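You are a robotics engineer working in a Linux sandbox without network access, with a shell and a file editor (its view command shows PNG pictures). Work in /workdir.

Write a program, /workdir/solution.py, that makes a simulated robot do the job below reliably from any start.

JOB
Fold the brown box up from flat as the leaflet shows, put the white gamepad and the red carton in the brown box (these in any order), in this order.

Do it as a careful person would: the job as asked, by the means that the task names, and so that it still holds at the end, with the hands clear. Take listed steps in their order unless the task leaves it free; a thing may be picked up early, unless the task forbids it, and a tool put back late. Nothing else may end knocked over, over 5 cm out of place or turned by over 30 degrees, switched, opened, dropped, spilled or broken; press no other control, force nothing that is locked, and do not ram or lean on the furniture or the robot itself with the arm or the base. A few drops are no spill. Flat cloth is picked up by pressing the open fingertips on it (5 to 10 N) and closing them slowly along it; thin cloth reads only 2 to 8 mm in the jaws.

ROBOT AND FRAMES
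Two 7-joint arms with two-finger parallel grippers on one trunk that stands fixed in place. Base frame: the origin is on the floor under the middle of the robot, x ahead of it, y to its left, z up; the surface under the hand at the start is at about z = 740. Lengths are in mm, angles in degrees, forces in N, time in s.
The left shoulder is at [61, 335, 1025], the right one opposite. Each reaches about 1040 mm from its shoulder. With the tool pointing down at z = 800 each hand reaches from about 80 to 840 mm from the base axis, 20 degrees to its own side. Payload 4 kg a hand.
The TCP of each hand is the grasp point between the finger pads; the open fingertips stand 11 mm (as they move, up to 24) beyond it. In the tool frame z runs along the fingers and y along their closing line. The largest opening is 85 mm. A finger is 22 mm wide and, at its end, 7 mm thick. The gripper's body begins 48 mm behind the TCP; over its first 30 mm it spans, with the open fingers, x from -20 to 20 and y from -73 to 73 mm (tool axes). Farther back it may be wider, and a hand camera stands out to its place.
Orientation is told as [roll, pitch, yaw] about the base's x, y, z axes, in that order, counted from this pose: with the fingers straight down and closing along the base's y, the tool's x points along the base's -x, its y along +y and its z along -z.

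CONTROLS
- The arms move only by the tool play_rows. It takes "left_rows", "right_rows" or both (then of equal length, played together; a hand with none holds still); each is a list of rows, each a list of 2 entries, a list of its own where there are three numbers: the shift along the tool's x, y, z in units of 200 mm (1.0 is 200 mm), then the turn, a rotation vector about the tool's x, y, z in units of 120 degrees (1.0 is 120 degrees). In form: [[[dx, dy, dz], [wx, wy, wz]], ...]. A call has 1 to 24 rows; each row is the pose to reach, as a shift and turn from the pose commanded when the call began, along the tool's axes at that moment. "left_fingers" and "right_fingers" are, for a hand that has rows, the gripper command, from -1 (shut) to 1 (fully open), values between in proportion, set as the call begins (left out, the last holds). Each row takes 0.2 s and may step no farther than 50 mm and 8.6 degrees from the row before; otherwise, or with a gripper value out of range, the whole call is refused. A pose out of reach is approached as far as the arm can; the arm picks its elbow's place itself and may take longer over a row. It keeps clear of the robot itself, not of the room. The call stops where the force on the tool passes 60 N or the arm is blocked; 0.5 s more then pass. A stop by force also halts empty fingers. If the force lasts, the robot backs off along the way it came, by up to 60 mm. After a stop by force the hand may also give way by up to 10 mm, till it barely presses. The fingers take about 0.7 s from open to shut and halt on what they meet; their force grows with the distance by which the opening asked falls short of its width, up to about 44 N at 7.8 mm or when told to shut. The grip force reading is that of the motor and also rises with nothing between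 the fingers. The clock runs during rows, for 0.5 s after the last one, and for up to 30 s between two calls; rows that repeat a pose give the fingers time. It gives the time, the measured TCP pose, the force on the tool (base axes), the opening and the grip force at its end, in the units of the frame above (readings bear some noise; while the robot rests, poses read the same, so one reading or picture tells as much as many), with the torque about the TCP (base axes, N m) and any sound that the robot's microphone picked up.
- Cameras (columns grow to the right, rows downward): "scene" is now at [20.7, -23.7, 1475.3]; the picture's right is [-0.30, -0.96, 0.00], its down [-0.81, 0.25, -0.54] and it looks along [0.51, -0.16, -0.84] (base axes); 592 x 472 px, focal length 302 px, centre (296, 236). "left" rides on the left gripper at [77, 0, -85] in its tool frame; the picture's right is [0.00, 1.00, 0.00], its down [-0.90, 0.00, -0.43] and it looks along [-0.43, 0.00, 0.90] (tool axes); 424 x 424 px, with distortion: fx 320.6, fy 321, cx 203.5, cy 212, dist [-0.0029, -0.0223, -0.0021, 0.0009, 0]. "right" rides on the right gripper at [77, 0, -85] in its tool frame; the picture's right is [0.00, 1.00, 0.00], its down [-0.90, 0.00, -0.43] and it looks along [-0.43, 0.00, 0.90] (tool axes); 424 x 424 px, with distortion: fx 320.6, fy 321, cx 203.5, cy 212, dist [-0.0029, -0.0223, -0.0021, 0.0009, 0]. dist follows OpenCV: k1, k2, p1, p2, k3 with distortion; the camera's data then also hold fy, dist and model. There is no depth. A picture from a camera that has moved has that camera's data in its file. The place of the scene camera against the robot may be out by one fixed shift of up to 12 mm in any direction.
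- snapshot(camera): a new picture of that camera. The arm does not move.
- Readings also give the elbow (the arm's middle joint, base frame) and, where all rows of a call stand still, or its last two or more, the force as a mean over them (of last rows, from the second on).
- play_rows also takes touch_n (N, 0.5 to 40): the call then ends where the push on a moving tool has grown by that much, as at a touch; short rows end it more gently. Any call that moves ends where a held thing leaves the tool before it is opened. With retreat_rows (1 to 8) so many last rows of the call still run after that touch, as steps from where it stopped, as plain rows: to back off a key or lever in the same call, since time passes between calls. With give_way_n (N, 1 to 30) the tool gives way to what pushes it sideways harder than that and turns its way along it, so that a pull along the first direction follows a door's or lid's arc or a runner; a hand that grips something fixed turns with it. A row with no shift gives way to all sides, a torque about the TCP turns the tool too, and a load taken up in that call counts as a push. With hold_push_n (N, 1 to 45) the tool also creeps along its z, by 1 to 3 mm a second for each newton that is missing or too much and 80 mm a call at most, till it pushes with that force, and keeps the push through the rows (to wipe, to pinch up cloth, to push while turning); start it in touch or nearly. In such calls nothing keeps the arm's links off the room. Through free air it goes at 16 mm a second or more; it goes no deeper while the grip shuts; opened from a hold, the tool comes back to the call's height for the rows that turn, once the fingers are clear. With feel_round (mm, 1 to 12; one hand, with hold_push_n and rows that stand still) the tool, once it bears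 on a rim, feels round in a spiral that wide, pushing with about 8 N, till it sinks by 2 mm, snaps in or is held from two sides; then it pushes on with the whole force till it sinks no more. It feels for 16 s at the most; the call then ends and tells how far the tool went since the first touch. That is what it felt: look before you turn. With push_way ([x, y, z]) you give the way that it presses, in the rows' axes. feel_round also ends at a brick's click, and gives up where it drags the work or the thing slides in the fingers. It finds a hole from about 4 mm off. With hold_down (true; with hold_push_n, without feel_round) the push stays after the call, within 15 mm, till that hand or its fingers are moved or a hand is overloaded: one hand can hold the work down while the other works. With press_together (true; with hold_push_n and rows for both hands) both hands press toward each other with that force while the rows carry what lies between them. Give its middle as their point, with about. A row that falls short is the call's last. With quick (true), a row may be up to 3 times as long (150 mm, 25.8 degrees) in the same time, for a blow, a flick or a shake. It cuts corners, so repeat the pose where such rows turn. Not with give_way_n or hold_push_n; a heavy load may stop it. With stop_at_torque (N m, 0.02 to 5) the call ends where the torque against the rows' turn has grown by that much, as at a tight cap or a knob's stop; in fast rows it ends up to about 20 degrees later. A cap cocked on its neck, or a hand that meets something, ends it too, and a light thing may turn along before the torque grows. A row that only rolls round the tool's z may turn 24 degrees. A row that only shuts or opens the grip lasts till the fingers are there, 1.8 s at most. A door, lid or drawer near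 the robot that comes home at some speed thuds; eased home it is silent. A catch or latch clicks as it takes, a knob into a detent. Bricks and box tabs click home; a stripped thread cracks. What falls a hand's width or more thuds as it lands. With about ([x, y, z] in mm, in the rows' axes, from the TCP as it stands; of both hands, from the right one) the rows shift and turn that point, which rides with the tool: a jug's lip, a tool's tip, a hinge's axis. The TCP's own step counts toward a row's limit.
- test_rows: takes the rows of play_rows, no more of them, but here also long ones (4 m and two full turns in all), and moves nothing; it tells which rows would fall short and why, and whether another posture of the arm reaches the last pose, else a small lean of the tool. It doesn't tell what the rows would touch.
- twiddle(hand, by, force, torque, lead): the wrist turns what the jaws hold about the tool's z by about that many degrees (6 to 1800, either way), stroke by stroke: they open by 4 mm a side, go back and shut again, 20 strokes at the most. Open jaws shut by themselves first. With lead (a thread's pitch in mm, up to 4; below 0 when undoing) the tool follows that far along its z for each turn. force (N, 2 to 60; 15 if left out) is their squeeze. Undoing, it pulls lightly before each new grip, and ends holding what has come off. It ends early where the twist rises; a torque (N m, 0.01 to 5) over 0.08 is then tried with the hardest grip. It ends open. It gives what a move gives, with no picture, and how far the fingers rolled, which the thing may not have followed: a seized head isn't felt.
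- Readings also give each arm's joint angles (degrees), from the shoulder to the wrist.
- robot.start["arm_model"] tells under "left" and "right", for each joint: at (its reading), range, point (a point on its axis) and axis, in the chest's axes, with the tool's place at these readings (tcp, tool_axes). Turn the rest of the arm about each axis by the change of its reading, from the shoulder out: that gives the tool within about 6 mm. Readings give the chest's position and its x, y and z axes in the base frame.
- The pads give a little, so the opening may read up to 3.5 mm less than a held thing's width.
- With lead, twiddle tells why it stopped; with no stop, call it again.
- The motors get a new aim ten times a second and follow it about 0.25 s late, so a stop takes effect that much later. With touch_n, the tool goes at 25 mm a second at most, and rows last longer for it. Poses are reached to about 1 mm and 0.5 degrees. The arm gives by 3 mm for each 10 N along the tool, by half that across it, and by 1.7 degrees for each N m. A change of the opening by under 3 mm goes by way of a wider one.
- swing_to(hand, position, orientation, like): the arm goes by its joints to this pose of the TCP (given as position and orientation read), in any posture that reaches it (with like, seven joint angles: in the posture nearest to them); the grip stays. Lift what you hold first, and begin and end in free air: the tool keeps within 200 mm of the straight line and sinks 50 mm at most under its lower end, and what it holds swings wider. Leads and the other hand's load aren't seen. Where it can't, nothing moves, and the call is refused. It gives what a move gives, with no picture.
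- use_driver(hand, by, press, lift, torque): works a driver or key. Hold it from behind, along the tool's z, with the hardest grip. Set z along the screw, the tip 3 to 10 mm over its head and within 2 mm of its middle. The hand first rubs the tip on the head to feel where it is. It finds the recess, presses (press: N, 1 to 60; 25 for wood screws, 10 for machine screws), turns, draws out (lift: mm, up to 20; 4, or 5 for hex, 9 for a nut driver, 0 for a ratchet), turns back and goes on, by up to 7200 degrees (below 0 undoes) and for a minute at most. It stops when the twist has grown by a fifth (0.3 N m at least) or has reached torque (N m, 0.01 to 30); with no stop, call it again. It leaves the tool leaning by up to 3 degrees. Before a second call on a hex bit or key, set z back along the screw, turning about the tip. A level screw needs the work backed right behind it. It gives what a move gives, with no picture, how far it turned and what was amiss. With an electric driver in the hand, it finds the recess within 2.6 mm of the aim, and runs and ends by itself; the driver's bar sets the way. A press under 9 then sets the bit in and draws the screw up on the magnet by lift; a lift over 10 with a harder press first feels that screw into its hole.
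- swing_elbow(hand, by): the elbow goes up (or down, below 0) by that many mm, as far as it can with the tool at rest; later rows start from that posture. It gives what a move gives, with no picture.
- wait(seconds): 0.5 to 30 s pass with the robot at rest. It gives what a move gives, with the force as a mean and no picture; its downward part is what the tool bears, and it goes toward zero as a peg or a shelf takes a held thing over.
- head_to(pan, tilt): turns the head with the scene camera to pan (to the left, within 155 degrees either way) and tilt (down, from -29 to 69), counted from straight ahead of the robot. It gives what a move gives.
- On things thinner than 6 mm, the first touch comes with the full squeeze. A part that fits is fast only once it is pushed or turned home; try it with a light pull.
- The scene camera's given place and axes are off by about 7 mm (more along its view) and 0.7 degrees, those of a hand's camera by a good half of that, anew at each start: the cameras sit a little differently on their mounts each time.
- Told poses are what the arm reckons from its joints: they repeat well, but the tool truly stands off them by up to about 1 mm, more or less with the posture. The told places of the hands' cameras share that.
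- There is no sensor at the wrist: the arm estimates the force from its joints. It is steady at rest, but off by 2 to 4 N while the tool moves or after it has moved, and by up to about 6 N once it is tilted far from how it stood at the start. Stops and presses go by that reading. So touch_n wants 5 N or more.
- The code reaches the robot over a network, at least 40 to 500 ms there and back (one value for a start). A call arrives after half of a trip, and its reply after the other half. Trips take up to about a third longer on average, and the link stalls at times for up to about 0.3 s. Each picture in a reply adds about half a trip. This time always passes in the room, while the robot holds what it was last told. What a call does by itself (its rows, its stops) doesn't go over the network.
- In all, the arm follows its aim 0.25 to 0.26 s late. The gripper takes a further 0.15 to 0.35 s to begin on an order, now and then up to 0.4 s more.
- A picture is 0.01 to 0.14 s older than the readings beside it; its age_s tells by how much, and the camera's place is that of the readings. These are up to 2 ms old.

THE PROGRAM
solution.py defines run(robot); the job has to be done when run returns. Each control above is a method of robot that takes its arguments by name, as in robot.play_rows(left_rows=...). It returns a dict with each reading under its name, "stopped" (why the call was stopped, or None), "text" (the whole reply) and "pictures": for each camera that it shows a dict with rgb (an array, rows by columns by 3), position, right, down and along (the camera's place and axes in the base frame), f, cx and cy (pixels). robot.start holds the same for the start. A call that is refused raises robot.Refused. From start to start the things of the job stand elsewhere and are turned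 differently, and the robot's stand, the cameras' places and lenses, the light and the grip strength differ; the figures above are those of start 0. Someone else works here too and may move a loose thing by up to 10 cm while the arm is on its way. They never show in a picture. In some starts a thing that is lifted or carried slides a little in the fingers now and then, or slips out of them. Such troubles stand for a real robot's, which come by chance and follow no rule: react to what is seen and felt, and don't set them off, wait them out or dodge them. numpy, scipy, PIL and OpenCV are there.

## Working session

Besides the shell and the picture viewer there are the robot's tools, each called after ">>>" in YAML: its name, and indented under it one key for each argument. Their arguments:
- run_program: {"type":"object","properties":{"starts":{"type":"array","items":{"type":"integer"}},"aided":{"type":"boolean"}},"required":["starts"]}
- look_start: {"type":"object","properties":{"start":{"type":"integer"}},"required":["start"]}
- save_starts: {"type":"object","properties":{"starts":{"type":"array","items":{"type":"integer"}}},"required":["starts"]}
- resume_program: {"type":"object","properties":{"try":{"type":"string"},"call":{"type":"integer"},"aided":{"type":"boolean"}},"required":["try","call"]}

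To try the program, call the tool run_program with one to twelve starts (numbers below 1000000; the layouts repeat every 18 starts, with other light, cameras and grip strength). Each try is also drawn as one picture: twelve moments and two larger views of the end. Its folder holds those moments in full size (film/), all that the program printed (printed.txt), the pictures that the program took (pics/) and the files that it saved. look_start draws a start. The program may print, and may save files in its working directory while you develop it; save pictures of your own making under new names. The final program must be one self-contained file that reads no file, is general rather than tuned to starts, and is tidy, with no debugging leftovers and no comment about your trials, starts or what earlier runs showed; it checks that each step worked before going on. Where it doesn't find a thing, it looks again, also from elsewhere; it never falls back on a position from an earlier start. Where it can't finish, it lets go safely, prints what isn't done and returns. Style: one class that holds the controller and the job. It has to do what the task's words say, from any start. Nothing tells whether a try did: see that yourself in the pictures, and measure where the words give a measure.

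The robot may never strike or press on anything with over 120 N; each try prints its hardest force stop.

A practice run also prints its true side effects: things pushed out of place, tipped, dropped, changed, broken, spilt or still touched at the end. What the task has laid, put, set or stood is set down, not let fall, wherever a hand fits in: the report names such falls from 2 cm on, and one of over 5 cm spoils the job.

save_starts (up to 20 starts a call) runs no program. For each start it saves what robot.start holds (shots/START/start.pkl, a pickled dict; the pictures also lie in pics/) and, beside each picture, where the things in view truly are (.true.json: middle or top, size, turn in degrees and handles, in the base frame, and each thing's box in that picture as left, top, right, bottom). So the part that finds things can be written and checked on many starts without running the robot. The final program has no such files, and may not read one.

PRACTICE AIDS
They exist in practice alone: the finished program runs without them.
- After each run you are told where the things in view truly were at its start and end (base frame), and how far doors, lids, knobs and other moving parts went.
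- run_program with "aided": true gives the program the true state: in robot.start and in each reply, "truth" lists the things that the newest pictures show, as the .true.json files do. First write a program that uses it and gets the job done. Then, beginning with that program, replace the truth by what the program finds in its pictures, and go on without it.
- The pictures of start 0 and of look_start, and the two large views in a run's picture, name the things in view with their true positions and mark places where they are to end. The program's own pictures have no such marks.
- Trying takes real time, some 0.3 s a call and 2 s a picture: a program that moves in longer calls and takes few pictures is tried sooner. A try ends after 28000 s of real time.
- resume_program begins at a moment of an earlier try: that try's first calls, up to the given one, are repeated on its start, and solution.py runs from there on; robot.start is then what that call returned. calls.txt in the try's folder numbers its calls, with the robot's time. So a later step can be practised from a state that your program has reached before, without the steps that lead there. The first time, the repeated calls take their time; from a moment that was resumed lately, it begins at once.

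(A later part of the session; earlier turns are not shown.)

```bash
cd /workdir; ls; ls dev; ls runs | tail -30; wc -l dev/p?_*.py
```

```text
__pycache__
dev
pics
runs
shots
solution.py
start0
summ.py
aid.py
base.py
ed.py
exp.py
kin.py
lk.py
mk.sh
mock.py
mont.py
old
p0_head.py
p1_vision.py
p2_move.py
p3_look.py
p4_fold.py
p5_items.py
pin.py
rect.py
run_final.py
run_fold.py
sh.sh
sum.sh
t1.py
v029
v030
x1.py
x2.py
x3.py
029_start34
030_start40
030_start41
030_start45
030_start46
030_start47
030_start49
030_start51
030_start52
031_start40
031_start41
031_start45
031_start47
031_start51
031_start54
031_start55
031_start57
031_start60
031_start62
031_start68
031_start71
032_start45
033_start40
033_start41
033_start45
034_start45
035_start40
035_start41
035_start45
035_start47
  149 dev/p0_head.py
  208 dev/p1_vision.py
  162 dev/p2_move.py
   72 dev/p3_look.py
  279 dev/p4_fold.py
  156 dev/p5_items.py
 1026 total
```

```bash
cd /workdir; cat dev/p0_head.py dev/p2_move.py
```

```text
"""Fold the flat brown box up, then put the white gamepad and the red carton into it.

Box frame: the origin is on the table under the middle of the base, x runs across the box (away
from the robot) and y along it (to the left). A side is +1 or -1: sx picks a long wall, sy picks
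an end of the box, and also the hand on that side (+1 is the left one).

Each long wall has an ear at either end. Each end is an outer wall, a narrow strip and an inner
wall: it rises, rolls over the two ears and locks with its tabs in the base.

An aim is a hand's pose as six numbers: the place of the shut fingertips, the heading of the hand
camera (degrees from straight ahead) and the level part of the unit vector from tips to wrist.
"""
import math

import cv2
import numpy as np
from scipy.optimize import least_squares
from scipy.spatial.transform import Rotation

LEFT, RIGHT = SIDES = (1, -1)
HANDS = {LEFT: "left", RIGHT: "right"}
CORNERS = ((1, 1), (1, -1), (-1, -1), (-1, 1))
UP = np.array([0, 0, 1.0, 0, 0, 0])

TABLE = 740.0
TIP = 24.2                  # shut fingertips beyond the TCP
PAD_X, PAD_Y = 11.0, 7.0    # half width and thickness of a fingertip

CARD = 2.5
HINGE_Z = 1.3
HALF_X, HALF_Y = 66.5, 108.3    # hinges of the long walls and of the ends
EAR_Y = 104.8                   # hinges of the ears
ROOM_Y = 100.0                  # half the inside length of the finished box
WALL, OUTER, STRIP, INNER = 61.5, 63.0, 6.7, 58.5
EAR = ((2.5, 0), (2.5, 57.7), (6, 61.2), (43.5, 61.2), (56, 37.2), (59, 0))    # (up, out from the hinge)

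GAMEPAD, CARTON = "white gamepad", "red carton"
SIZES = {GAMEPAD: (125.0, 52.0, 21.0), CARTON: (60.0, 34.0, 31.0)}


# -------------------------------------------------------------------- geometry

def cos(degrees):
    return math.cos(math.radians(degrees))


def sin(degrees):
    return math.sin(math.radians(degrees))


def turn(degrees):
    """Rotation about the vertical."""
    return np.array([[cos(degrees), -sin(degrees), 0], [sin(degrees), cos(degrees), 0], [0, 0, 1]])


def wrap(degrees, period=360.0):
    return (degrees + period / 2) % period - period / 2


def tilt(lean):
    """The least rotation that takes the vertical to the unit vector with this level part."""
    size = math.hypot(*lean)
    scale = math.asin(size) / size if size > 1e-9 else 1.0
    return Rotation.from_rotvec([-lean[1] * scale, lean[0] * scale, 0]).as_matrix()


def tool_pose(aim):
    """TCP position and tool axes of an aim."""
    axes = tilt(aim[4:]) @ turn(aim[3]) @ np.diag([1.0, -1.0, -1.0])
    return aim[:3] - TIP * axes[:, 2], axes


def joint_angles(arm, place, axes, ideal):
    """Joint angles near the ideal ones with which an arm's tool has this pose (in the chest's frame)."""
    points, (low, high) = np.array(arm["point"]), np.transpose(arm["range"])

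    def misses(angles):
        turns = Rotation.from_rotvec(arm["axis"] * (angles - arm["at"])[:, None], degrees=True).as_matrix()
        tcp, frame = arm["tcp"], np.transpose(arm["tool_axes"])
        for point, rotation in zip(points[::-1], turns[::-1]):
            tcp, frame = point + rotation @ (tcp - point), rotation @ frame
        return np.r_[tcp - place, 300 * (frame - axes).ravel(), (angles - ideal) * [0, 0, 0.03, 0, 0.01, 0, 0]]

    low, high = low + 2, high - 2
    return least_squares(misses, np.clip(ideal, low, high), bounds=(low, high), max_nfev=40).x


def shortfall(width):
    """How far the fingertips at this opening stay behind the shut ones."""
    return TIP + 33 - math.sqrt(57.5 ** 2 - (width / 2 - 5.5) ** 2)


def to_base(thing, points):
    """Points in the frame of a thing (x, y, yaw) that lies on the table, in the base frame."""
    return np.asarray(points, float) @ turn(thing["yaw"]).T + [thing["x"], thing["y"], TABLE]


def to_thing(thing, point):
    return (np.asarray(point[:3], float) - [thing["x"], thing["y"], TABLE]) @ turn(thing["yaw"])


def moved(one, other):
    """About how far (mm) two poses of a thing are apart."""
    return math.hypot(one["x"] - other["x"], one["y"] - other["y"]) + abs(wrap(one["yaw"] - other["yaw"], 180))


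def wall_point(sx, angle, up, y, inward=0.0):
    """A point on a long wall, or off its inner face, in the box frame."""
    return (sx * (HALF_X + up * cos(angle) + (HINGE_Z - inward) * sin(angle)), y,
            HINGE_Z + up * sin(angle) + (HINGE_Z + inward) * cos(angle))


def ear_outline(sx, sy, wall, angle):
    return [wall_point(sx, wall, up, sy * (EAR_Y + out * cos(angle)), out * sin(angle)) for up, out in EAR]


def end_point(rise, roll, along, off=0.0):
    """(distance from the box's middle, height) of a point on an end's inner wall, or off its back."""
    return (HALF_Y + OUTER * cos(rise) + STRIP * cos(rise + roll / 2)
            + along * cos(rise + roll) + off * sin(rise + roll),
            HINGE_Z + OUTER * sin(rise) + STRIP * sin(rise + roll / 2)
            + along * sin(rise + roll) - off * cos(rise + roll))


def box_panels(box):
    """The panels of the box, folded as far as its angles say, as polygons in the base frame."""
    panels = [[(sx * HALF_X, sy * HALF_Y, CARD) for sx, sy in CORNERS]]
    for sx in SIDES:
        wall = box["wall", sx]
        panels.append([wall_point(sx, wall, WALL * (top > 0), sy * (EAR_Y + HINGE_Z)) for top, sy in CORNERS])
        panels += [ear_outline(sx, sy, wall, box["ear", sx, sy]) for sy in SIDES]
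    for sy in SIDES:
        rise, roll = box["rise", sy], box["roll", sy]
        foot, top = (HALF_Y, HINGE_Z), end_point(rise, 0, -STRIP)
        bend, edge = end_point(rise, roll, 0), end_point(rise, roll, INNER)
        for lines in (((foot, HALF_X), (top, HALF_X)), ((top, 62.5), (bend, 62.5)), ((bend, 62.5), (edge, 60.0))):
            panels.append([(sx * half, sy * (u + HINGE_Z * sin(rise)), z + HINGE_Z)
                           for line, sx in CORNERS for (u, z), half in [lines[line > 0]]])
    return [to_base(box, panel) for panel in panels]


def block_panels(thing):
    """The top and the sides of a block-shaped thing."""
    length, breadth, height = thing["size"]
    foot = to_base(thing, [(sx * length / 2, sy * breadth / 2, 0) for sx, sy in CORNERS])
    top = foot + [0, 0, height]
    return [top] + [np.array([foot[k - 1], foot[k], top[k], top[k - 1]]) for k in range(4)]


class BoxJob:
    """The controller and the job. A step that can't be done raises RuntimeError."""

    def __init__(self, robot):
        self.robot = robot
        self.reading = robot.start
        self.arms = {side: robot.start["arm_model"][hand] for side, hand in HANDS.items()}
        self.chest = np.array(robot.start["chest position"], float)
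        self.shoulder = {side: self.chest + self.arms[side]["point"][1] for side in SIDES}
        self.aim = {side: self.measured(side) for side in SIDES}
        self.mounts = {camera: np.zeros(6) for camera in ("scene", "left", "right")}
        self.views = {}         # each hand's last picture of the box
        self.holder = None      # the hand that holds the box down
        self.stance = None      # where and how it does so
        self.carried = None     # the aim at which the thing in the right hand was picked up
        self.clicks = 0
        self.folded = False
        self.packed = {}        # the things last seen in the box
        self.box = {(part, side): 0.0 for part in ("wall", "rise", "roll") for side in SIDES}
        self.box.update({("ear", sx, sy): 0.0 for sx, sy in CORNERS})

    # ------------------------------------------------------------------ moving

    def call(self, control, **arguments):
        """Uses one of the robot's controls; returns why it was stopped, if it was."""
        self.reading = {**self.reading, **getattr(self.robot, control)(**arguments)}
        self.clicks += self.reading["text"].count("click")
        return self.reading["stopped"]

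    def read(self, side, name):
        return np.array(self.reading[f"{HANDS[side]}_{name}"], float)

    def measured(self, side):
        """The aim at which a hand is read to stand."""
        axes = Rotation.from_euler("xyz", self.read(side, "orientation"), degrees=True).as_matrix()
        axes = axes @ np.diag([-1.0, 1.0, -1.0])
        lean = -axes[:2, 2]
        ahead = tilt(lean).T @ axes[:, 0]
        tips = self.read(side, "position") + TIP * axes[:, 2]
        heading = self.bearing(side, tips) - side * self.read(side, "joint angles")[6]
        return np.r_[tips, heading + wrap(math.degrees(math.atan2(ahead[1], ahead[0])) - heading), lean]

    def bearing(self, side, point):
        """The direction in which a point lies from a shoulder."""
        return math.degrees(math.atan2(point[1] - self.shoulder[side][1], point[0] - self.shoulder[side][0]))

    def tips(self, side):
        """Where a hand's shut fingertips are, in the box frame."""
        return to_thing(self.box, self.measured(side))

    def play(self, side, aims, width=None, step=40.0, **options):
        """Moves a hand through aims in straight lines; returns why it was stopped, if it was."""
        path = [self.aim[side]]
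        for aim in aims:
            change = aim - path[-1]
            angle = abs(change[3]) / (2 if options.get("quick") else 1) + 65 * np.linalg.norm(change[4:])
            count = max(1, math.ceil(max(np.linalg.norm(change[:3]) / step, angle / 8)))
            path += [aim - change * (1 - k / count) for k in range(1, count + 1)]
        if width is not None:
            options[f"{HANDS[side]}_fingers"] = float(np.clip(width / 42.5 - 1, -1, 1))
        for first in range(1, len(path), 24):
            part = path[first:first + 24]
            origin, axes = tool_pose(self.aim[side])
            options[f"{HANDS[side]}_rows"] = [
                [(axes.T @ (place - origin) / 200).tolist(),
                 (Rotation.from_matrix(axes.T @ frame).as_rotvec(degrees=True) / 120).tolist()]
                for place, frame in map(tool_pose, part)]
            if self.call("play_rows", **options):
                self.aim[side] = self.measured(side)
                return self.reading["stopped"]
            self.aim[side] = part[-1]
        return None

    def swing(self, side, aim):
        """Goes to an aim by the joints, ending with the elbow up: long rows would let it stray out sideways."""
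        place, axes = tool_pose(aim)
        bearing = self.bearing(side, aim)
        like = joint_angles(self.arms[side], place - self.chest, axes,
                            [-side * bearing, 30, 12, 90, 0, 60, side * (bearing - aim[3])])
        orientation = Rotation.from_matrix(axes @ np.diag([-1.0, 1.0, -1.0])).as_euler("xyz", degrees=True)
        try:
            stopped = self.call("swing_to", hand=HANDS[side], position=place.tolist(),
                                orientation=orientation.tolist(), like=like.tolist())
        except self.robot.Refused:
            return False
        self.aim[side] = self.measured(side) if stopped else aim
        return not stopped

    def settle(self, side, aim):
        """Makes good what a hand stands off its aim, unless something is in its way."""
        for _ in range(3):
            error = self.measured(side) - aim
            if np.linalg.norm(error[:3]) < 3 and abs(error[3]) < 1.5 and np.linalg.norm(error[4:]) < 0.03:
                return True
            self.aim[side] = self.measured(side)
            if np.linalg.norm(self.read(side, "contact_force")) > 10 or self.play(side, [aim, aim]):
                break
        return False

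    def travel(self, side, aim, width=None, clear=140.0):
        """Goes up to a clear height over the table, across, and down to an aim in free air."""
        up, over = (self.raised(side, end, TABLE + clear) for end in (self.aim[side], aim))
        path = [up, over, over, aim, aim]
        if np.linalg.norm((over - up)[:3]) + 3 * abs(over[3] - up[3]) > 90:
            if (width is not None or self.aim[side][2] < up[2]) and self.play(side, [up], width, quick=True):
                return False
            aside = self.reach(side, over[:3] + [0, side * 40, 60], over[3], over[4:])
            if not (self.swing(side, over) or self.swing(side, aside)):
                return False
            path = [] if np.allclose(self.aim[side], aim) else [over, aim, aim]
        return not self.play(side, path, width, quick=True) and self.settle(side, aim)

    def raised(self, side, aim, height):
        """An aim, taken up to at least this height."""
        return aim if aim[2] >= height else self.reach(side, (aim[0], aim[1], height), aim[3], aim[4:])

    def reach(self, side, tips, heading, lean=(0.0, 0.0)):
        """An aim, leant as far as it takes to keep the wrist in easy reach and not far out to the side."""
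        hand, shoulder, tips = 334.0, self.shoulder[side], np.asarray(tips, float)
        wrist = tips[:2] + hand * np.asarray(lean)
        wrist[1] = side * min(side * wrist[1], max(side * shoulder[1], side * tips[1] - 20))
        for _ in range(2):
            rise = tips[2] + math.sqrt(max(hand ** 2 - np.sum((wrist - tips[:2]) ** 2), 0)) - shoulder[2]
            out = wrist - shoulder[:2]
            span = np.linalg.norm(out)
            wanted = np.clip(math.hypot(span, rise), 280.0, 718.0)
            wrist = shoulder[:2] + out / span * math.sqrt(wanted ** 2 - rise ** 2)
        if np.linalg.norm(wrist - tips[:2]) > 0.8 * hand:
            raise RuntimeError("it is out of reach")
        return np.r_[tips, heading, (wrist - tips[:2]) / hand]

    def at(self, side, point, heading=0.0, lean=(0.0, 0.0)):
        """An aim given in the box frame."""
        yaw = self.box["yaw"]
        return self.reach(side, to_base(self.box, point), yaw + heading, turn(yaw)[:2, :2] @ lean)

    def pushing(self, side, aim, force):
        """The aim at which a hand, held at the given one, pushes with a force (box frame): the arm is springy."""
        span = np.linalg.norm(aim[:2] - self.shoulder[side][:2]) / 1000
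        softness = np.array([[1.25 - 0.93 * span, 0, 0.45 * span], [0, 1.67 * span, 0], [0.45 * span, 0, 1.18 * span]])
        bearing = self.bearing(side, aim)
        return aim + np.r_[turn(bearing) @ softness @ turn(self.box["yaw"] - bearing) @ force, 0, 0, 0]

    def inward(self, side, sx, points):
        """A heading (box frame) that keeps the camera over the box while the tips pass these points."""
        if sx < 0:
            return 0.0
        bearings = [self.bearing(side, point) - self.box["yaw"] for point in to_base(self.box, points)]
        left, right = min(180.0, min(bearings) + 166), max(-180.0, max(bearings) - 166)
        own, other = (left, right) if side == LEFT else (right, left)
        return own if 180 - abs(own) < 3 * (180 - abs(other)) else other

    def take_posture(self, side):
        """Brings a hand over the table, with its camera to the front."""
        aims = (np.array([x, side * y, TABLE + 260, 0, 0, 0], float) for x, y in ((450, 220), (400, 280), (500, 160)))
        if not any(self.swing(side, aim) and self.settle(side, aim) for aim in aims):
            raise RuntimeError(f"the {HANDS[side]} arm can't take up its working posture")

    def park(self, side):
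        """Takes a hand away from the work, and out of the head camera's view of it."""
        self.travel(side, np.array([440.0, side * 310.0, TABLE + 280, 0, 0, 0]), clear=200)
```

```bash
cd /workdir; cat dev/p4_fold.py
```

```text
    # ------------------------------------------------------- holding the box down

    def press(self, side, x, y, brace):
        """Presses shut fingers on the base, braced against a push from the side given as brace, if any.

        The hand leans away from the other one; on the middle line it also turns its narrow side to it."""
        above = self.at(side, (x, y, 13), side * 90 * (x == 0), (0, side * sin(22 if x else 13)))
        close_by = self.holder == side and abs(above[3] - self.aim[side][3]) < 20
        if self.holder == side:
            self.let_go()
        else:
            self.withdraw()
        self.holder = side
        if not self.travel(side, above, 0, clear=13 if close_by else 120):
            return False
        touch, way = above - 9 * UP, np.array([brace / 5, 0, -1])
        force = min(38, 31 / np.linalg.norm(self.pushing(side, touch, way) - touch))    # a greater lag counts as blocked
        if self.play(side, [touch] + [self.pushing(side, touch, force * way)] * 3, step=5):
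            return False
        force = float(np.clip(self.read(side, "contact_force")[2], 15, 40))
        down = (-tool_pose(above)[1][2]).tolist()
        stopped = self.play(side, [self.aim[side]] * 2, hold_push_n=force, hold_down=True, push_way=down)
        return not stopped and abs(self.tips(side)[2] - CARD) < 6

    def let_go(self):
        """Takes the holding hand's push away without dragging the box."""
        side, self.holder, self.stance = self.holder, None, None
        eased = np.r_[self.measured(side)[:3], self.aim[side][3:]]
        self.play(side, [eased, eased + 12 * UP], step=10)
        self.settle(side, eased + 12 * UP)

    def withdraw(self):
        """Takes the holding hand, if there is one, up and out of the box."""
        side = self.holder
        if side:
            self.let_go()
            self.travel(side, self.lookout(side))

    def hold(self, side, x, y, brace=0):
        """Holds the box down at a place, and checks with the other hand's camera that it is there."""
        for _ in range(5):
            if self.stance == (side, x, y, brace):
                if np.abs(self.tips(side)[:2] - [x, y]).max() < 8 and self.read(side, "contact_force")[2] > 14:
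                    return
                self.withdraw()
            if self.press(side, x, y, brace):
                self.stance = (side, x, y, brace)
            else:
                self.withdraw()
            self.survey(-side)
        raise RuntimeError("the box can't be held down")

    # ----------------------------------------------------------------- folding

    def lift_edge(self, side, at, width, push, poses):
        """Feels for the table beside flat card and for its cut edge, pushes on that and takes it along by friction.

        at(out, z, *pose) is the aim that far outside and above the edge. Returns out and z as they were felt."""
        if not self.travel(side, at(7, 12), width) or not self.play(side, [at(7, -8)], step=3, touch_n=5):
            return None
        z = self.measured(side)[2] - at(7, 0)[2]
        if z > 6:
            return None
        self.play(side, [at(7, z + 1)] * 2 + [at(-6, z + 0.8)], step=2, touch_n=5)
        out = np.clip((self.measured(side) - at(0, 0))[:2] @ (at(1, 0) - at(0, 0))[:2], -3, 4) - 1.5
        path = [self.pushing(side, at(out, z - 0.5), (part * push, 0, 0)) for part in (0, 0.25, 0.5, 0.75, 1)]
        path += [self.pushing(side, at(out, z, *pose), (push, 0, 2)) for pose in poses]
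        return None if self.play(side, path) else (out, z)

    def lift_near_wall(self, side, y, push):
        """Lifts the near wall until it leans on the fingers; tells whether the hand got there.

        A push that keeps this edge on a fingertip would shove the box away. So one finger lifts it only a little
        while the other stays down; then the hand swivels, and that one takes the edge over, higher on its flank."""
        width, half = 30, 22

        def at(out, z, angle=0, swivel=7, lower=-1.5):
            x = HALF_X + WALL * cos(angle) + out + PAD_X + half * sin(abs(swivel))
            return self.at(side, (-x, y, z + WALL * sin(angle) - lower / 2 - shortfall(width)), side * swivel,
                           (0, side * lower / half / 2))

        handover = [(3, 7, 0), (7, 7, 5), (10, 7, 9), (10, 0, 9), (10, -7, 9)]
        return self.lift_edge(side, at, width, push, handover + [(a, -7, 9) for a in (10, 17, 26, 36, 48, 60)])

    def lift_far_wall(self, side, y, heading, push):
        """Lifts the far wall and lets it sink back, so that it stays a little raised; tells whether the hand did."""
        def at(out, z, angle=0):
            return self.at(side, (HALF_X + (WALL + out) * cos(angle) + PAD_X, y, z + (WALL - 9) * sin(angle)), heading)

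        return (self.lift_edge(side, at, 0, -push, [(a,) for a in (8, 18, 28, 38, 50)])
                and not self.play(side, [at(7, 45), at(7, 20), at(7, 5)]))

    def bend_wall(self, sx, side, y, attempt):
        """Raises a long wall and holds it far over, so that it springs back upright."""
        heading = self.inward(side, sx, [(sx * 150, y, 0), (sx * 20, y + side * 40, 0)])

        def at(x, z, aside=0):
            return self.at(side, (sx * x, y + side * aside, z), heading)

        up = [self.pushing(side, at(HALF_X + PAD_X + 60 * cos(a), 57 * sin(a) - 11, a * a / 200),
                           (-sx * 9 * cos(a), 0, 2)) for a in (16, 22, 30, 42, 56, 70)]
        over = [at(HALF_X + PAD_X + 48 * cos(a) + HINGE_Z * sin(a), HINGE_Z + 48 * sin(a) - HINGE_Z * cos(a), 40)
                for a in (85, 100, 115, 130, 145, 157)]
        if self.box["wall", sx] > 20:
            ready = self.travel(side, at(146, 5), 0)
        elif sx > 0:
            ready = self.lift_far_wall(side, y, heading, 15 + attempt)
        else:
            ready, up = self.lift_near_wall(side, y, 9 + attempt), up[-1:]
        if ready and not self.play(side, up + over, 0, step=15):
            self.call("wait", seconds=10)
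            self.play(side, over[::-1] + [at(97, 44, 25), at(110, 38, 15)], step=20)

    def fold_wall(self, sx, attempt):
        def drawback(site):
            side, y = site
            stretch = np.linalg.norm(to_base(self.box, (sx * 140, y, 0))[:2] - self.shoulder[side][:2])
            return 3 * self.clutter(side, sx * 146, y) + abs(stretch - 450) / 400 + abs(side * y - 25) / 200

        side, y = sorted(((side, side * y) for side in SIDES for y in (0, 25, 50)), key=drawback)[attempt // 3]
        self.hold(-side, -sx * 35, y - side * 47, sx)
        self.bend_wall(sx, side, y, attempt)
        self.box.update({("wall", sx): 88, ("ear", sx, LEFT): -15, ("ear", sx, RIGHT): -15})
        self.survey(side, {("wall", sx): (0, 30, 55, 65, 75, 82, 88, 96), ("ear", sx, side): (0, -15)})
        return self.box["wall", sx] > 76

    def fold_ear(self, sx, sy, attempt):
        """Swings an ear round, nearly on to its wall, so that it springs back across the end."""
        self.hold(-sy, 0, -sy * 40)
        points = [(sx * (HALF_X - 48 * sin(a)), sy * (EAR_Y + 48 * cos(a)), 26) for a in range(-62, 150, 15)]
        heading = self.inward(sy, sx, points)
        arc = [self.at(sy, point, heading) for point in points]
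        if self.travel(sy, arc[0], 0) and not self.play(sy, arc):
            self.call("wait", seconds=3 + 2 * attempt)
            self.play(sy, arc[:-8:-1])
        self.box["ear", sx, sy] = 92
        self.survey(sy, {("ear", sx, sy): (-15, 92), ("wall", sx): (70, 79, 88)})
        self.box["ear", sx, sy] = ear_angle(self.views[sy], self.box, sx, sy)
        return self.box["ear", sx, sy] > 70

    def square_wall(self, sx, side, attempt):
        """Nudges a long wall in until its ears stand on the base; else they are too high for the ends."""
        self.hold(-side, 0, -side * 40)
        deepest = -4 - attempt
        points = [(sx * (HALF_X + HINGE_Z + PAD_X + out), side * 45, 42) for out in (28, deepest, deepest, deepest, 12)]
        heading = self.inward(side, sx, points)
        path = [self.at(side, point, heading) for point in points]
        if self.travel(side, path[0], 0):
            self.play(side, path, step=8)
        self.box["wall", sx] = 88
        self.survey(side, {("wall", sx): (70, 79, 88)})
        return self.box["wall", sx] > 85 - attempt

    def raise_end(self, sy, attempt):
        """Bends an end up by friction on its side edge, so that it stays high enough to be pushed from behind.

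        The box turns away under the push, so the fingers press on farther all the time."""
        if self.box["rise", sy] > 22:
            return True
        start = end_point(0, 0, 30)[0]

        def drawback(sx):
            return self.clutter(sy, sx * 84, sy * start) + np.linalg.norm(self.at(sy, (sx * 75, sy * start, 0))[4:])

        sx = sorted((-1, 1), key=drawback)[attempt // 3]
        self.hold(-sy, 0, sy * 35, sx)
        heading = self.inward(sy, sx, [(sx * 75, sy * start, 0), (sx * 75, sy * HALF_Y, 0)])

        def at(out, z, rise=0, under=0):
            u, height = end_point(rise, 0, 30 - 4 * min(1, rise / 30), under)
            x = 61.2 + PAD_X + out - rise / 30 - under / 4
            return self.at(sy, (sx * x, sy * u, z + max(height - HINGE_Z, under / 4)), heading, (sx * sin(under), 0))

        push = -sx * (9 + attempt % 3)
        felt = self.lift_edge(sy, at, 0, push, [(a,) for a in (4, 10, 18, 27, 36, 36)])
        if felt:
            out, z = felt
            lower_hold = [at(out + 12, z, 36), at(out + 14, z, 6, 9)]
            lower_hold += [self.pushing(sy, at(out, z, 6, 9), (part * push, 0, 0)) for part in (-0.4, 0, 0.35, 0.7, 1)]
            lift = [self.pushing(sy, at(out, z, a, 9), (push, 0, 2)) for a in (15, 27, 40, 53, 66, 78, 86, 86, 86, 86, 70)]
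            self.play(sy, lower_hold + lift + [at(out, z, 55, 9), at(out + 16, z, 55, 9)])
        self.survey(sy, {("rise", sy): range(0, 60, 7)})
        return self.box["rise", sy] > 22

    def straddle(self, sy, u, z, width=0.0, slant=0.0):
        """The aim that puts the inner fingertip u from the box's middle at height z, the hand slanting inward."""
        return self.at(sy, (0, sy * (u + width / 2), z - shortfall(width) + width / 2 * sin(slant)),
                       lean=(0, -sy * sin(slant)))

    def stand_end(self, sy):
        """Pushes a raised end upright and its inner wall level, ending with a finger on either side."""
        rises = np.linspace(min(self.box["rise", sy], 50) - 6, 90, 7)
        if self.box["roll", sy] > 60:       # bent already: the outer finger pushes, the inner one passes over
            push = [self.at(sy, (0, sy * (HALF_Y + 66 * cos(a) - 43), 50 * sin(a) - 2), lean=(0, sy * 0.26))
                    for a in rises]
            return self.travel(sy, push[0], 85) and not self.play(sy, push, step=10)
        edge = [end_point(a, 0, INNER) for a in rises]
        push = [self.straddle(sy, u + PAD_Y + 1, max(z - 22, 7)) for u, z in [np.add(edge[0], (6, 0))] + edge]
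        over = [self.straddle(sy, *end_point(90, roll, 41, off), 50) for roll, off in [(45, 6)] * 3 + [(70, 4), (90, 1.3)]]
        return self.travel(sy, push[0], 0) and not self.play(sy, push, step=15) and not self.play(sy, over, 50, step=8)

    def pinch(self, sy, aims, width):
        """Moves the straddling fingers and sets their opening; returns the opening reached."""
        for _ in range(2):      # card that slides in the fingers ends a call early
            if not self.play(sy, aims, width, step=6):
                break
        return self.read(sy, "grip_width")

    def roll_end(self, sy, rolls):
        """Rolls the inner wall down over the ears, until its tabs come near the base."""
        for roll in rolls:
            u, z = end_point(90, roll, 42, HINGE_Z)
            width = min(HALF_Y + 3 - u, 50)
            self.pinch(sy, [self.straddle(sy, u, z, width)] * 3, width)

    def seat_end(self, sy):
        """Pinches an end's two walls together and draws the inner one down; tells whether they closed.

        The tabs jam on the base on their way. So each pinch begins aslant and ends upright, which lifts them."""
        shut, width = self.straddle(sy, HALF_Y - 7, 32, 9), 25.0
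        for _ in range(12):
            slant = min(width - 7, 8)
            self.pinch(sy, [self.straddle(sy, HALF_Y - width, 32 - width * sin(slant), width + 9, slant)] * 2, width + 9)
            aslant = self.straddle(sy, HALF_Y + 3 - width, 32 - width * sin(slant), width + slant / 2, slant)
            width = self.pinch(sy, [aslant] * 3 + [(aslant + shut) / 2, shut, shut], 3)
            if width < 10.3:
                break
        if width < 13:
            drawn = self.straddle(sy, HALF_Y - 7, 26, 14, 9)
            self.pinch(sy, [drawn] * 2, 3)
            self.pinch(sy, [drawn - 2 * UP] * 2, 20)
        self.pinch(sy, [self.straddle(sy, HALF_Y - 22, 28, 40)] * 2, 40)
        return width < 13

    def lock_end(self, sy, attempt):
        """Rolls an end in, and presses on its top until the tabs are heard to click home."""
        standing = self.box["rise", sy] > 80
        if not standing:
            self.insist(self.raise_end, sy)
            for sx in SIDES:
                if attempt or self.box["wall", sx] < 84:
                    self.insist(self.square_wall, sx, sy)
        self.hold(-sy, 0, -sy * 40)
        if standing:
            ready = self.travel(sy, self.straddle(sy, HALF_Y - 40, 70, 50), 50)
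        else:
            self.clicks = 0
            ready = self.stand_end(sy)
        if ready:
            self.roll_end(sy, (140, 155) if standing else (105, 120, 140, 155))
            above = self.at(sy, (0, sy * (HALF_Y - 7), OUTER + 12))
            if self.seat_end(sy) and not self.play(sy, [above]) and not self.play(sy, [above], 0):
                self.play(sy, [above - (21 + attempt) * UP] * 8 + [above], step=5)
        self.box.update({("rise", sy): 90, ("roll", sy): 180})
        self.survey(sy, {("rise", sy): range(34, 91, 7), ("roll", sy): (0, 50, 105, 180)})
        return self.box["rise", sy] > 80 and self.clicks > 0

    @staticmethod
    def insist(step, *part):
        """Repeats a step until it is seen to have worked."""
        if not any(step(*part, attempt) for attempt in range(5)):
            raise RuntimeError(f"the step '{step.__name__.replace('_', ' ')}' keeps failing")

    def fold_box(self):
        """Long walls up, ears in, ends up and over, as on the leaflet."""
        self.find_blank()
        for sx in (-1, 1):
            self.insist(self.fold_wall, sx)
        for sy in (-self.holder, self.holder):
            for sx in SIDES:
                self.insist(self.fold_ear, sx, sy)
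        for sx in SIDES:
            self.insist(self.square_wall, sx, sy)
        for sy in (sy, -sy):
            self.insist(self.lock_end, sy)
        self.withdraw()
        self.park(LEFT)
        self.folded = True
```

```bash
cd /workdir; cat dev/p1_vision.py dev/p3_look.py
```

```text
# ---------------------------------------------------------------------- vision

def remounted(picture, mount):
    """The picture with its camera shifted (mm) and turned (degrees) along its own axes."""
    axes = np.array([picture["right"], picture["down"], picture["along"]])
    return dict(picture, eye=picture["position"] + np.asarray(mount[:3]) @ axes,
                axes=Rotation.from_rotvec(mount[3:], degrees=True).as_matrix() @ axes)


def project(picture, points):
    seen = (points - picture["eye"]) @ picture["axes"].T
    depth = np.maximum(seen[..., 2], 20.0)
    x, y = seen[..., 0] / depth, seen[..., 1] / depth
    k1, k2, p1, p2, k3 = picture.get("dist", np.zeros(5))
    r = np.minimum(x * x + y * y, 1.5)
    gain = 1 + r * (k1 + r * (k2 + r * k3))
    x, y = x * gain + 2 * p1 * x * y + p2 * (r + 2 * x * x), y * gain + p1 * (r + 2 * y * y) + 2 * p2 * x * y
    return np.stack([picture["cx"] + picture["f"] * x, picture["cy"] + picture.get("fy", picture["f"]) * y], -1)


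def sample(image, pixels):
    return cv2.remap(image, pixels.astype(np.float32), None, cv2.INTER_LINEAR)


def colour_maps(rgb):
    """Colours against the grey of the room; how brown and how red (0 to 1) each pixel is; where it is lit."""
    rgb = cv2.GaussianBlur(np.float32(rgb), (0, 0), 0.7) + 8
    light = rgb.mean(axis=2)
    grey = (np.ptp(rgb, axis=2) < 0.28 * light) & (light > 0.55 * np.percentile(light, 90))
    colours = rgb / (np.median(rgb[grey], axis=0) if grey.any() else light.mean())
    red, green, blue = np.moveaxis(np.log(colours), 2, 0)
    redness = np.clip((red - green - np.maximum(green - blue, 0) - 0.06) / 0.35, 0, 1)
    brownness = np.clip((red - blue - 0.06) / 0.36, 0, 1) * (1 - redness)
    return {"colours": colours, "brown": brownness, "lit": np.float32(colours.mean(axis=2) > 0.45),
            "red": cv2.morphologyEx(redness, cv2.MORPH_CLOSE, np.ones((9, 9)))}


def gamepad_face(scale):
    """The gamepad from above, with its cross, label and buttons, at so many mm a pixel."""
    x, y = np.meshgrid(np.arange(-66, 66.1, scale), np.arange(-30, 30.1, scale))

    def patch(at_x, at_y, half_x, half_y, radius=0.0):
        off = np.hypot(np.maximum(abs(x - at_x) - half_x, 0), np.maximum(abs(y - at_y) - half_y, 0))
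        return off <= radius

    face = np.full(x.shape + (3,), 0.85, np.float32)
    face[patch(0, 0, 41, 6, 19)] = 1.3
    face[patch(-35, 0, 12, 4) | patch(-35, 0, 4, 12)] = 0.3
    face[patch(-2.5, -10, 6, 2)] = 0.8
    face[patch(0, 11, 14.5, 5)] = 0.55, 0.9, 0.65
    face[patch(24.5, -7.5, 0, 0, 5)] = 0.35, 0.75, 0.8
    face[patch(37, 0, 0, 0, 5)] = 1.25, 0.7, 0.35
    face[patch(49, 7.5, 0, 0, 5)] = 0.65, 0.4, 0.85
    return cv2.GaussianBlur(face, (0, 0), 0.8)


def carton_face(scale):
    x, y = np.meshgrid(np.arange(-48, 48.1, scale), np.arange(-36, 36.1, scale))
    return cv2.GaussianBlur(np.float32((abs(x) <= 32) & (abs(y) <= 20)), (0, 0), 2 / scale)


def blank_face(box, scale):
    face = np.zeros((2 * int(260 / scale) + 1, 2 * int(150 / scale) + 1), np.float32)
    for panel in box_panels({**box, "x": 0, "y": 0, "yaw": 0}):
        cv2.fillPoly(face, [np.int32(np.round(panel[:, :2] / scale) + np.array(face.shape[::-1]) // 2)], 1.0)
    return face


def match(picture, layer, face, scale, around, span, yaws):
    """Where a level face is best seen within span of a point (x, y, z): a pose with its score."""
    rows, columns = (scale * np.arange(-count, count + 1) for count in np.array(face.shape[:2]) // 2 + span // scale)
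    grid = np.dstack([*np.meshgrid(columns, rows), np.zeros((len(rows), len(columns)))])
    floor = (0.35 * face.std()) ** 2 * face.size
    best = {"score": -1.0}
    for yaw in yaws:
        view = sample(picture[layer], project(picture, grid @ turn(yaw).T + around))
        product = cv2.matchTemplate(view, face, cv2.TM_CCOEFF)
        scores = cv2.matchTemplate(view, face, cv2.TM_CCOEFF_NORMED) * np.clip(product / floor / 3, 0, 1)
        _, score, _, (column, row) = cv2.minMaxLoc(scores)
        if score > best["score"]:
            x, y, _ = turn(yaw) @ grid[row + face.shape[0] // 2, column + face.shape[1] // 2] + around
            best = {"x": x, "y": y, "yaw": float(yaw), "score": score}
    return best


def silhouette(picture, panels):
    mask = np.zeros(picture["lit"].shape, np.uint8)
    pixels = np.int32(8 * project(picture, np.vstack(panels)))
    for polygon in np.split(pixels, np.cumsum([len(panel) for panel in panels])[:-1]):
        cv2.fillPoly(mask, [polygon], 1, shift=3)
    return mask


def rough_box(picture, box, choices):
    """The pose, and the angles among the choices, with which the box best covers the brown in a picture."""
    evidence = np.where(picture["brown"] > 0.6, 1, -picture["lit"]).astype(np.int8)

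    def cover(guess):
        return int(evidence[silhouette(picture, box_panels(guess)) > 0].sum())

    def better(guess, others, margin):
        best = max(others, key=cover)
        return best if cover(best) > cover(guess) + margin else guess

    def refold(guess):
        for name, angles in choices.items():
            guess = better(guess, [{**guess, name: angle} for angle in angles], 250)
        return guess

    def shift(guess):
        for step in (32, 16, 8, 4):
            last = None
            while guess is not last:
                last = guess
                guess = better(guess, [{**guess, name: guess[name] + sign * size} for sign in SIDES
                                       for name, size in (("x", step), ("y", step), ("yaw", step / 2))], 20)
        return guess

    return max(shift(refold(shift(box))), refold(shift(refold(box))), key=cover)


def find_edges(picture, layer, panels, reach):
    """Looks for the colour's edge across the panels' outline.

    Returns the points that found it (as blends of the panels' corners), their normals, the edge's
    pixels, and the number of points at which the outline should have been in view."""
    corners, blends, ways = np.vstack(panels), [], []
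    for ring in np.split(np.eye(len(corners)), np.cumsum([len(panel) for panel in panels])[:-1]):
        for start, end in zip(ring, np.roll(ring, 1, axis=0)):
            length = np.linalg.norm((end - start) @ corners)
            for along in np.arange(4, length - 3, 5):
                blends.append(start + (end - start) * along / length)
                ways.append((end - start) / length)
    blends = np.array(blends)
    pixels = project(picture, blends @ corners)
    normals = (project(picture, (blends + ways) @ corners) - pixels) @ [[0, 1], [-1, 0]]
    normals /= np.linalg.norm(normals, axis=1, keepdims=True) + 1e-9

    def across(image, offsets):
        return sample(image, pixels[:, None] + normals[:, None] * np.asarray(offsets)[..., None])

    mask = silhouette(picture, panels)
    normals[across(mask, [2.5])[:, 0] > 0] *= -1
    on_outline = (across(mask, [-2.5, 2.5, 5, 8]) == [1, 0, 0, 0]).all(axis=1)
    offsets = np.arange(-reach, reach + 0.1, 0.25)
    steps = sum(across(picture[layer], offsets - k) - across(picture[layer], offsets + k) for k in (0.7, 1.5, 2.5)) / 3
    found = offsets[np.argmax(steps - 0.1 * abs(offsets) / reach, axis=1)][:, None]
    in_view = on_outline & (across(picture["lit"], [4, 7]).min(axis=1) > 0.5)
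    good = in_view & (steps.max(axis=1) > 0.25) & (across(picture["lit"], found + [3, 5]).min(axis=1) > 0.5)
    return blends[good], normals[good], (pixels + found * normals)[good], int(in_view.sum())


def fit_outline(pictures, layer, model, values, spread):
    """Fits the values named in spread, so that model(values) has the outline seen in pictures(values).

    The result's score is the share of the outline that lies on an edge."""
    names, scales = list(spread), np.array(list(spread.values()))
    prior = np.array([values[name] for name in names])

    def unpack(change):
        return {**values, **dict(zip(names, prior + change * scales))}

    def misses(change, edges):
        guess = unpack(change)
        corners = np.vstack(model(guess))
        return np.concatenate([((project(picture, blends @ corners) - targets) * normals).sum(axis=1)
                               for picture, (blends, normals, targets, _) in zip(pictures(guess), edges)] + [change])

    change = np.zeros(len(names))
    for reach in (12, 6, 4):
        guess = unpack(change)
        edges = [find_edges(picture, layer, model(guess), reach) for picture in pictures(guess)]
        change = least_squares(misses, change, args=(edges,), loss="cauchy", f_scale=reach / 4, max_nfev=20).x
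    hits = np.sum(abs(misses(change, edges)[:-len(names)]) < 2)
    return {**unpack(change), "score": hits / max(sum(edge[3] for edge in edges), 20)}


def ear_angle(picture, box, sx, sy):
    """The angle at which the flutes in the upper edge of a standing ear are seen."""
    def flutes(angle):
        _, _, _, _, outer, root = to_base(box, ear_outline(sx, sy, box["wall", sx], angle))
        line = root + np.linspace(0.2, 1.0, 21)[:, None] * (outer - root)
        aside = np.cross(outer - root, [0, 0, 1]) / np.linalg.norm(outer - root)
        lines = line + np.arange(-3, 4)[:, None, None] * aside
        light = np.log(sample(picture["colours"][..., 0], project(picture, lines)) + 0.05)
        return np.median(abs(light[:, 2:] - light[:, :-2]), axis=1).mean()

    return float(max(range(-45, 160, 3), key=flutes))


def spot(picture, name, around, span):
    """The pose of the gamepad or the carton, if it is seen lying within span of a place."""
    length, breadth, height = SIZES[name]
    layer, face, turns = ("colours", gamepad_face, 360) if name == GAMEPAD else ("red", carton_face, 180)
    top = TABLE + height + 1
    rough = match(picture, layer, face(3), 3, (around["x"], around["y"], top), span, range(0, turns, 10))
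    if rough["score"] < 0.5:
        return None
    if name == GAMEPAD:
        fine = match(picture, layer, face(1), 1, (rough["x"], rough["y"], top), 8, rough["yaw"] + np.arange(-8, 9))
        fine["size"] = SIZES[name]
    else:
        lying, on_end = {**rough, "size": SIZES[name]}, {**rough, "size": (breadth, height, length)}
        fine = max((fit_outline(lambda _: [picture], layer, block_panels, guess, {"x": 10, "y": 10, "yaw": 10})
                    for guess in (lying, {**lying, "yaw": rough["yaw"] + 90}, on_end)), key=lambda fit: fit["score"])
    return fine if rough["score"] + fine["score"] > 1.15 else None


    # ----------------------------------------------------------------- looking

    def look(self, camera):
        self.call("snapshot", camera=camera)
        picture = self.reading["pictures"][camera]
        return remounted({**picture, **colour_maps(picture["rgb"])}, self.mounts[camera])

    def glances(self, pan):
        """Pictures of the table: from the head, then from the right hand at one place after another."""
        self.call("head_to", pan=pan, tilt=55)
        yield self.look("scene")
        for x, y in ((440, -310), (620, -310), (560, -60), (380, -60)):
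            self.travel(RIGHT, self.reach(RIGHT, (x, y, TABLE + 290), 0, (-0.2, 0)), 85)
            yield self.look("right")
            yield self.look("scene")

    def lookout(self, side):
        """The aim from which a hand's camera looks straight down: on its end, or into the finished box."""
        return self.at(side, (-35, 0 if self.folded else side * 110, 220), lean=(-sin(20), 0))

    def find_blank(self):
        """Finds the flat box, and sets both hand cameras right by views of it from two directions."""
        for picture in self.glances(-5):
            found = match(picture, "brown", blank_face(self.box, 5), 5, (520, -60, TABLE), 330, range(-90, 90, 5))
            if found["score"] < 0.6:
                continue
            self.box.update(found)
            views = []
            for side, hand in HANDS.items():
                self.travel(side, self.at(side, (0, side * 150, 230), side * 80), 85)
                views.append((hand, self.look(hand)))
                self.travel(side, self.lookout(side))
                self.views[side] = self.look(hand)
                views.append((hand, self.views[side]))
            spread = {(hand, k): 2.5 if k < 3 else 0.3 for hand in HANDS.values() for k in range(6)}
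            fit = fit_outline(lambda guess: [remounted(view, [guess[hand, k] for k in range(6)]) for hand, view in views],
                              "brown", box_panels, {**dict.fromkeys(spread, 0.0), **rough_box(views[-1][1], self.box, {})},
                              {**spread, "x": 10, "y": 10, "yaw": 5})
            if fit["score"] > 0.8:
                self.mounts.update({hand: np.array([fit[hand, k] for k in range(6)]) for hand in HANDS.values()})
                self.box = {name: fit[name] for name in self.box}
                return
            for side in SIDES:
                self.park(side)
        raise RuntimeError("the flat box was not found")

    def survey(self, side, choices=None):
        """Measures the box with a hand's camera; choices holds the angles that may have changed a lot."""
        for _ in range(4):
            if np.abs(self.aim[side] - self.lookout(side)).max() > 25 or self.read(side, "grip_width") < 80:
                self.travel(side, self.lookout(side), 85)
            picture = self.views[side] = self.look(HANDS[side])
            rough = rough_box(picture, self.box, choices or {})
            near = [("wall", sx) for sx in SIDES] + [("ear", sx, side) for sx in SIDES] + [("rise", side), ("roll", side)]
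            spread = {"x": 10, "y": 10, "yaw": 5, **{name: 3 for name in near if rough[name]}}
            fit = fit_outline(lambda _: [picture], "brown", box_panels, rough, spread)
            if fit["score"] < 0.55:
                self.withdraw()
                self.park(side)
                self.box = rough_box(self.look("scene"), self.box, {})
                continue
            last, self.box = self.box, fit
            if moved(fit, last) < 25:
                return
        raise RuntimeError("the box is not seen well enough")

    def clutter(self, side, x, y):
        """How much (0 for bare table) a hand's last picture shows where its fingers would go down."""
        patch = np.dstack([*np.mgrid[x - 12:x + 16:2, y - 18:y + 19:2], np.full((14, 19), CARD)])
        colours = np.log(sample(self.views[side]["colours"], project(self.views[side], to_base(self.box, patch))) + 0.1)
        return min(max(np.ptp(colours) - 0.35, np.abs(colours).max() - 0.5, 0.0), 1.0)
```

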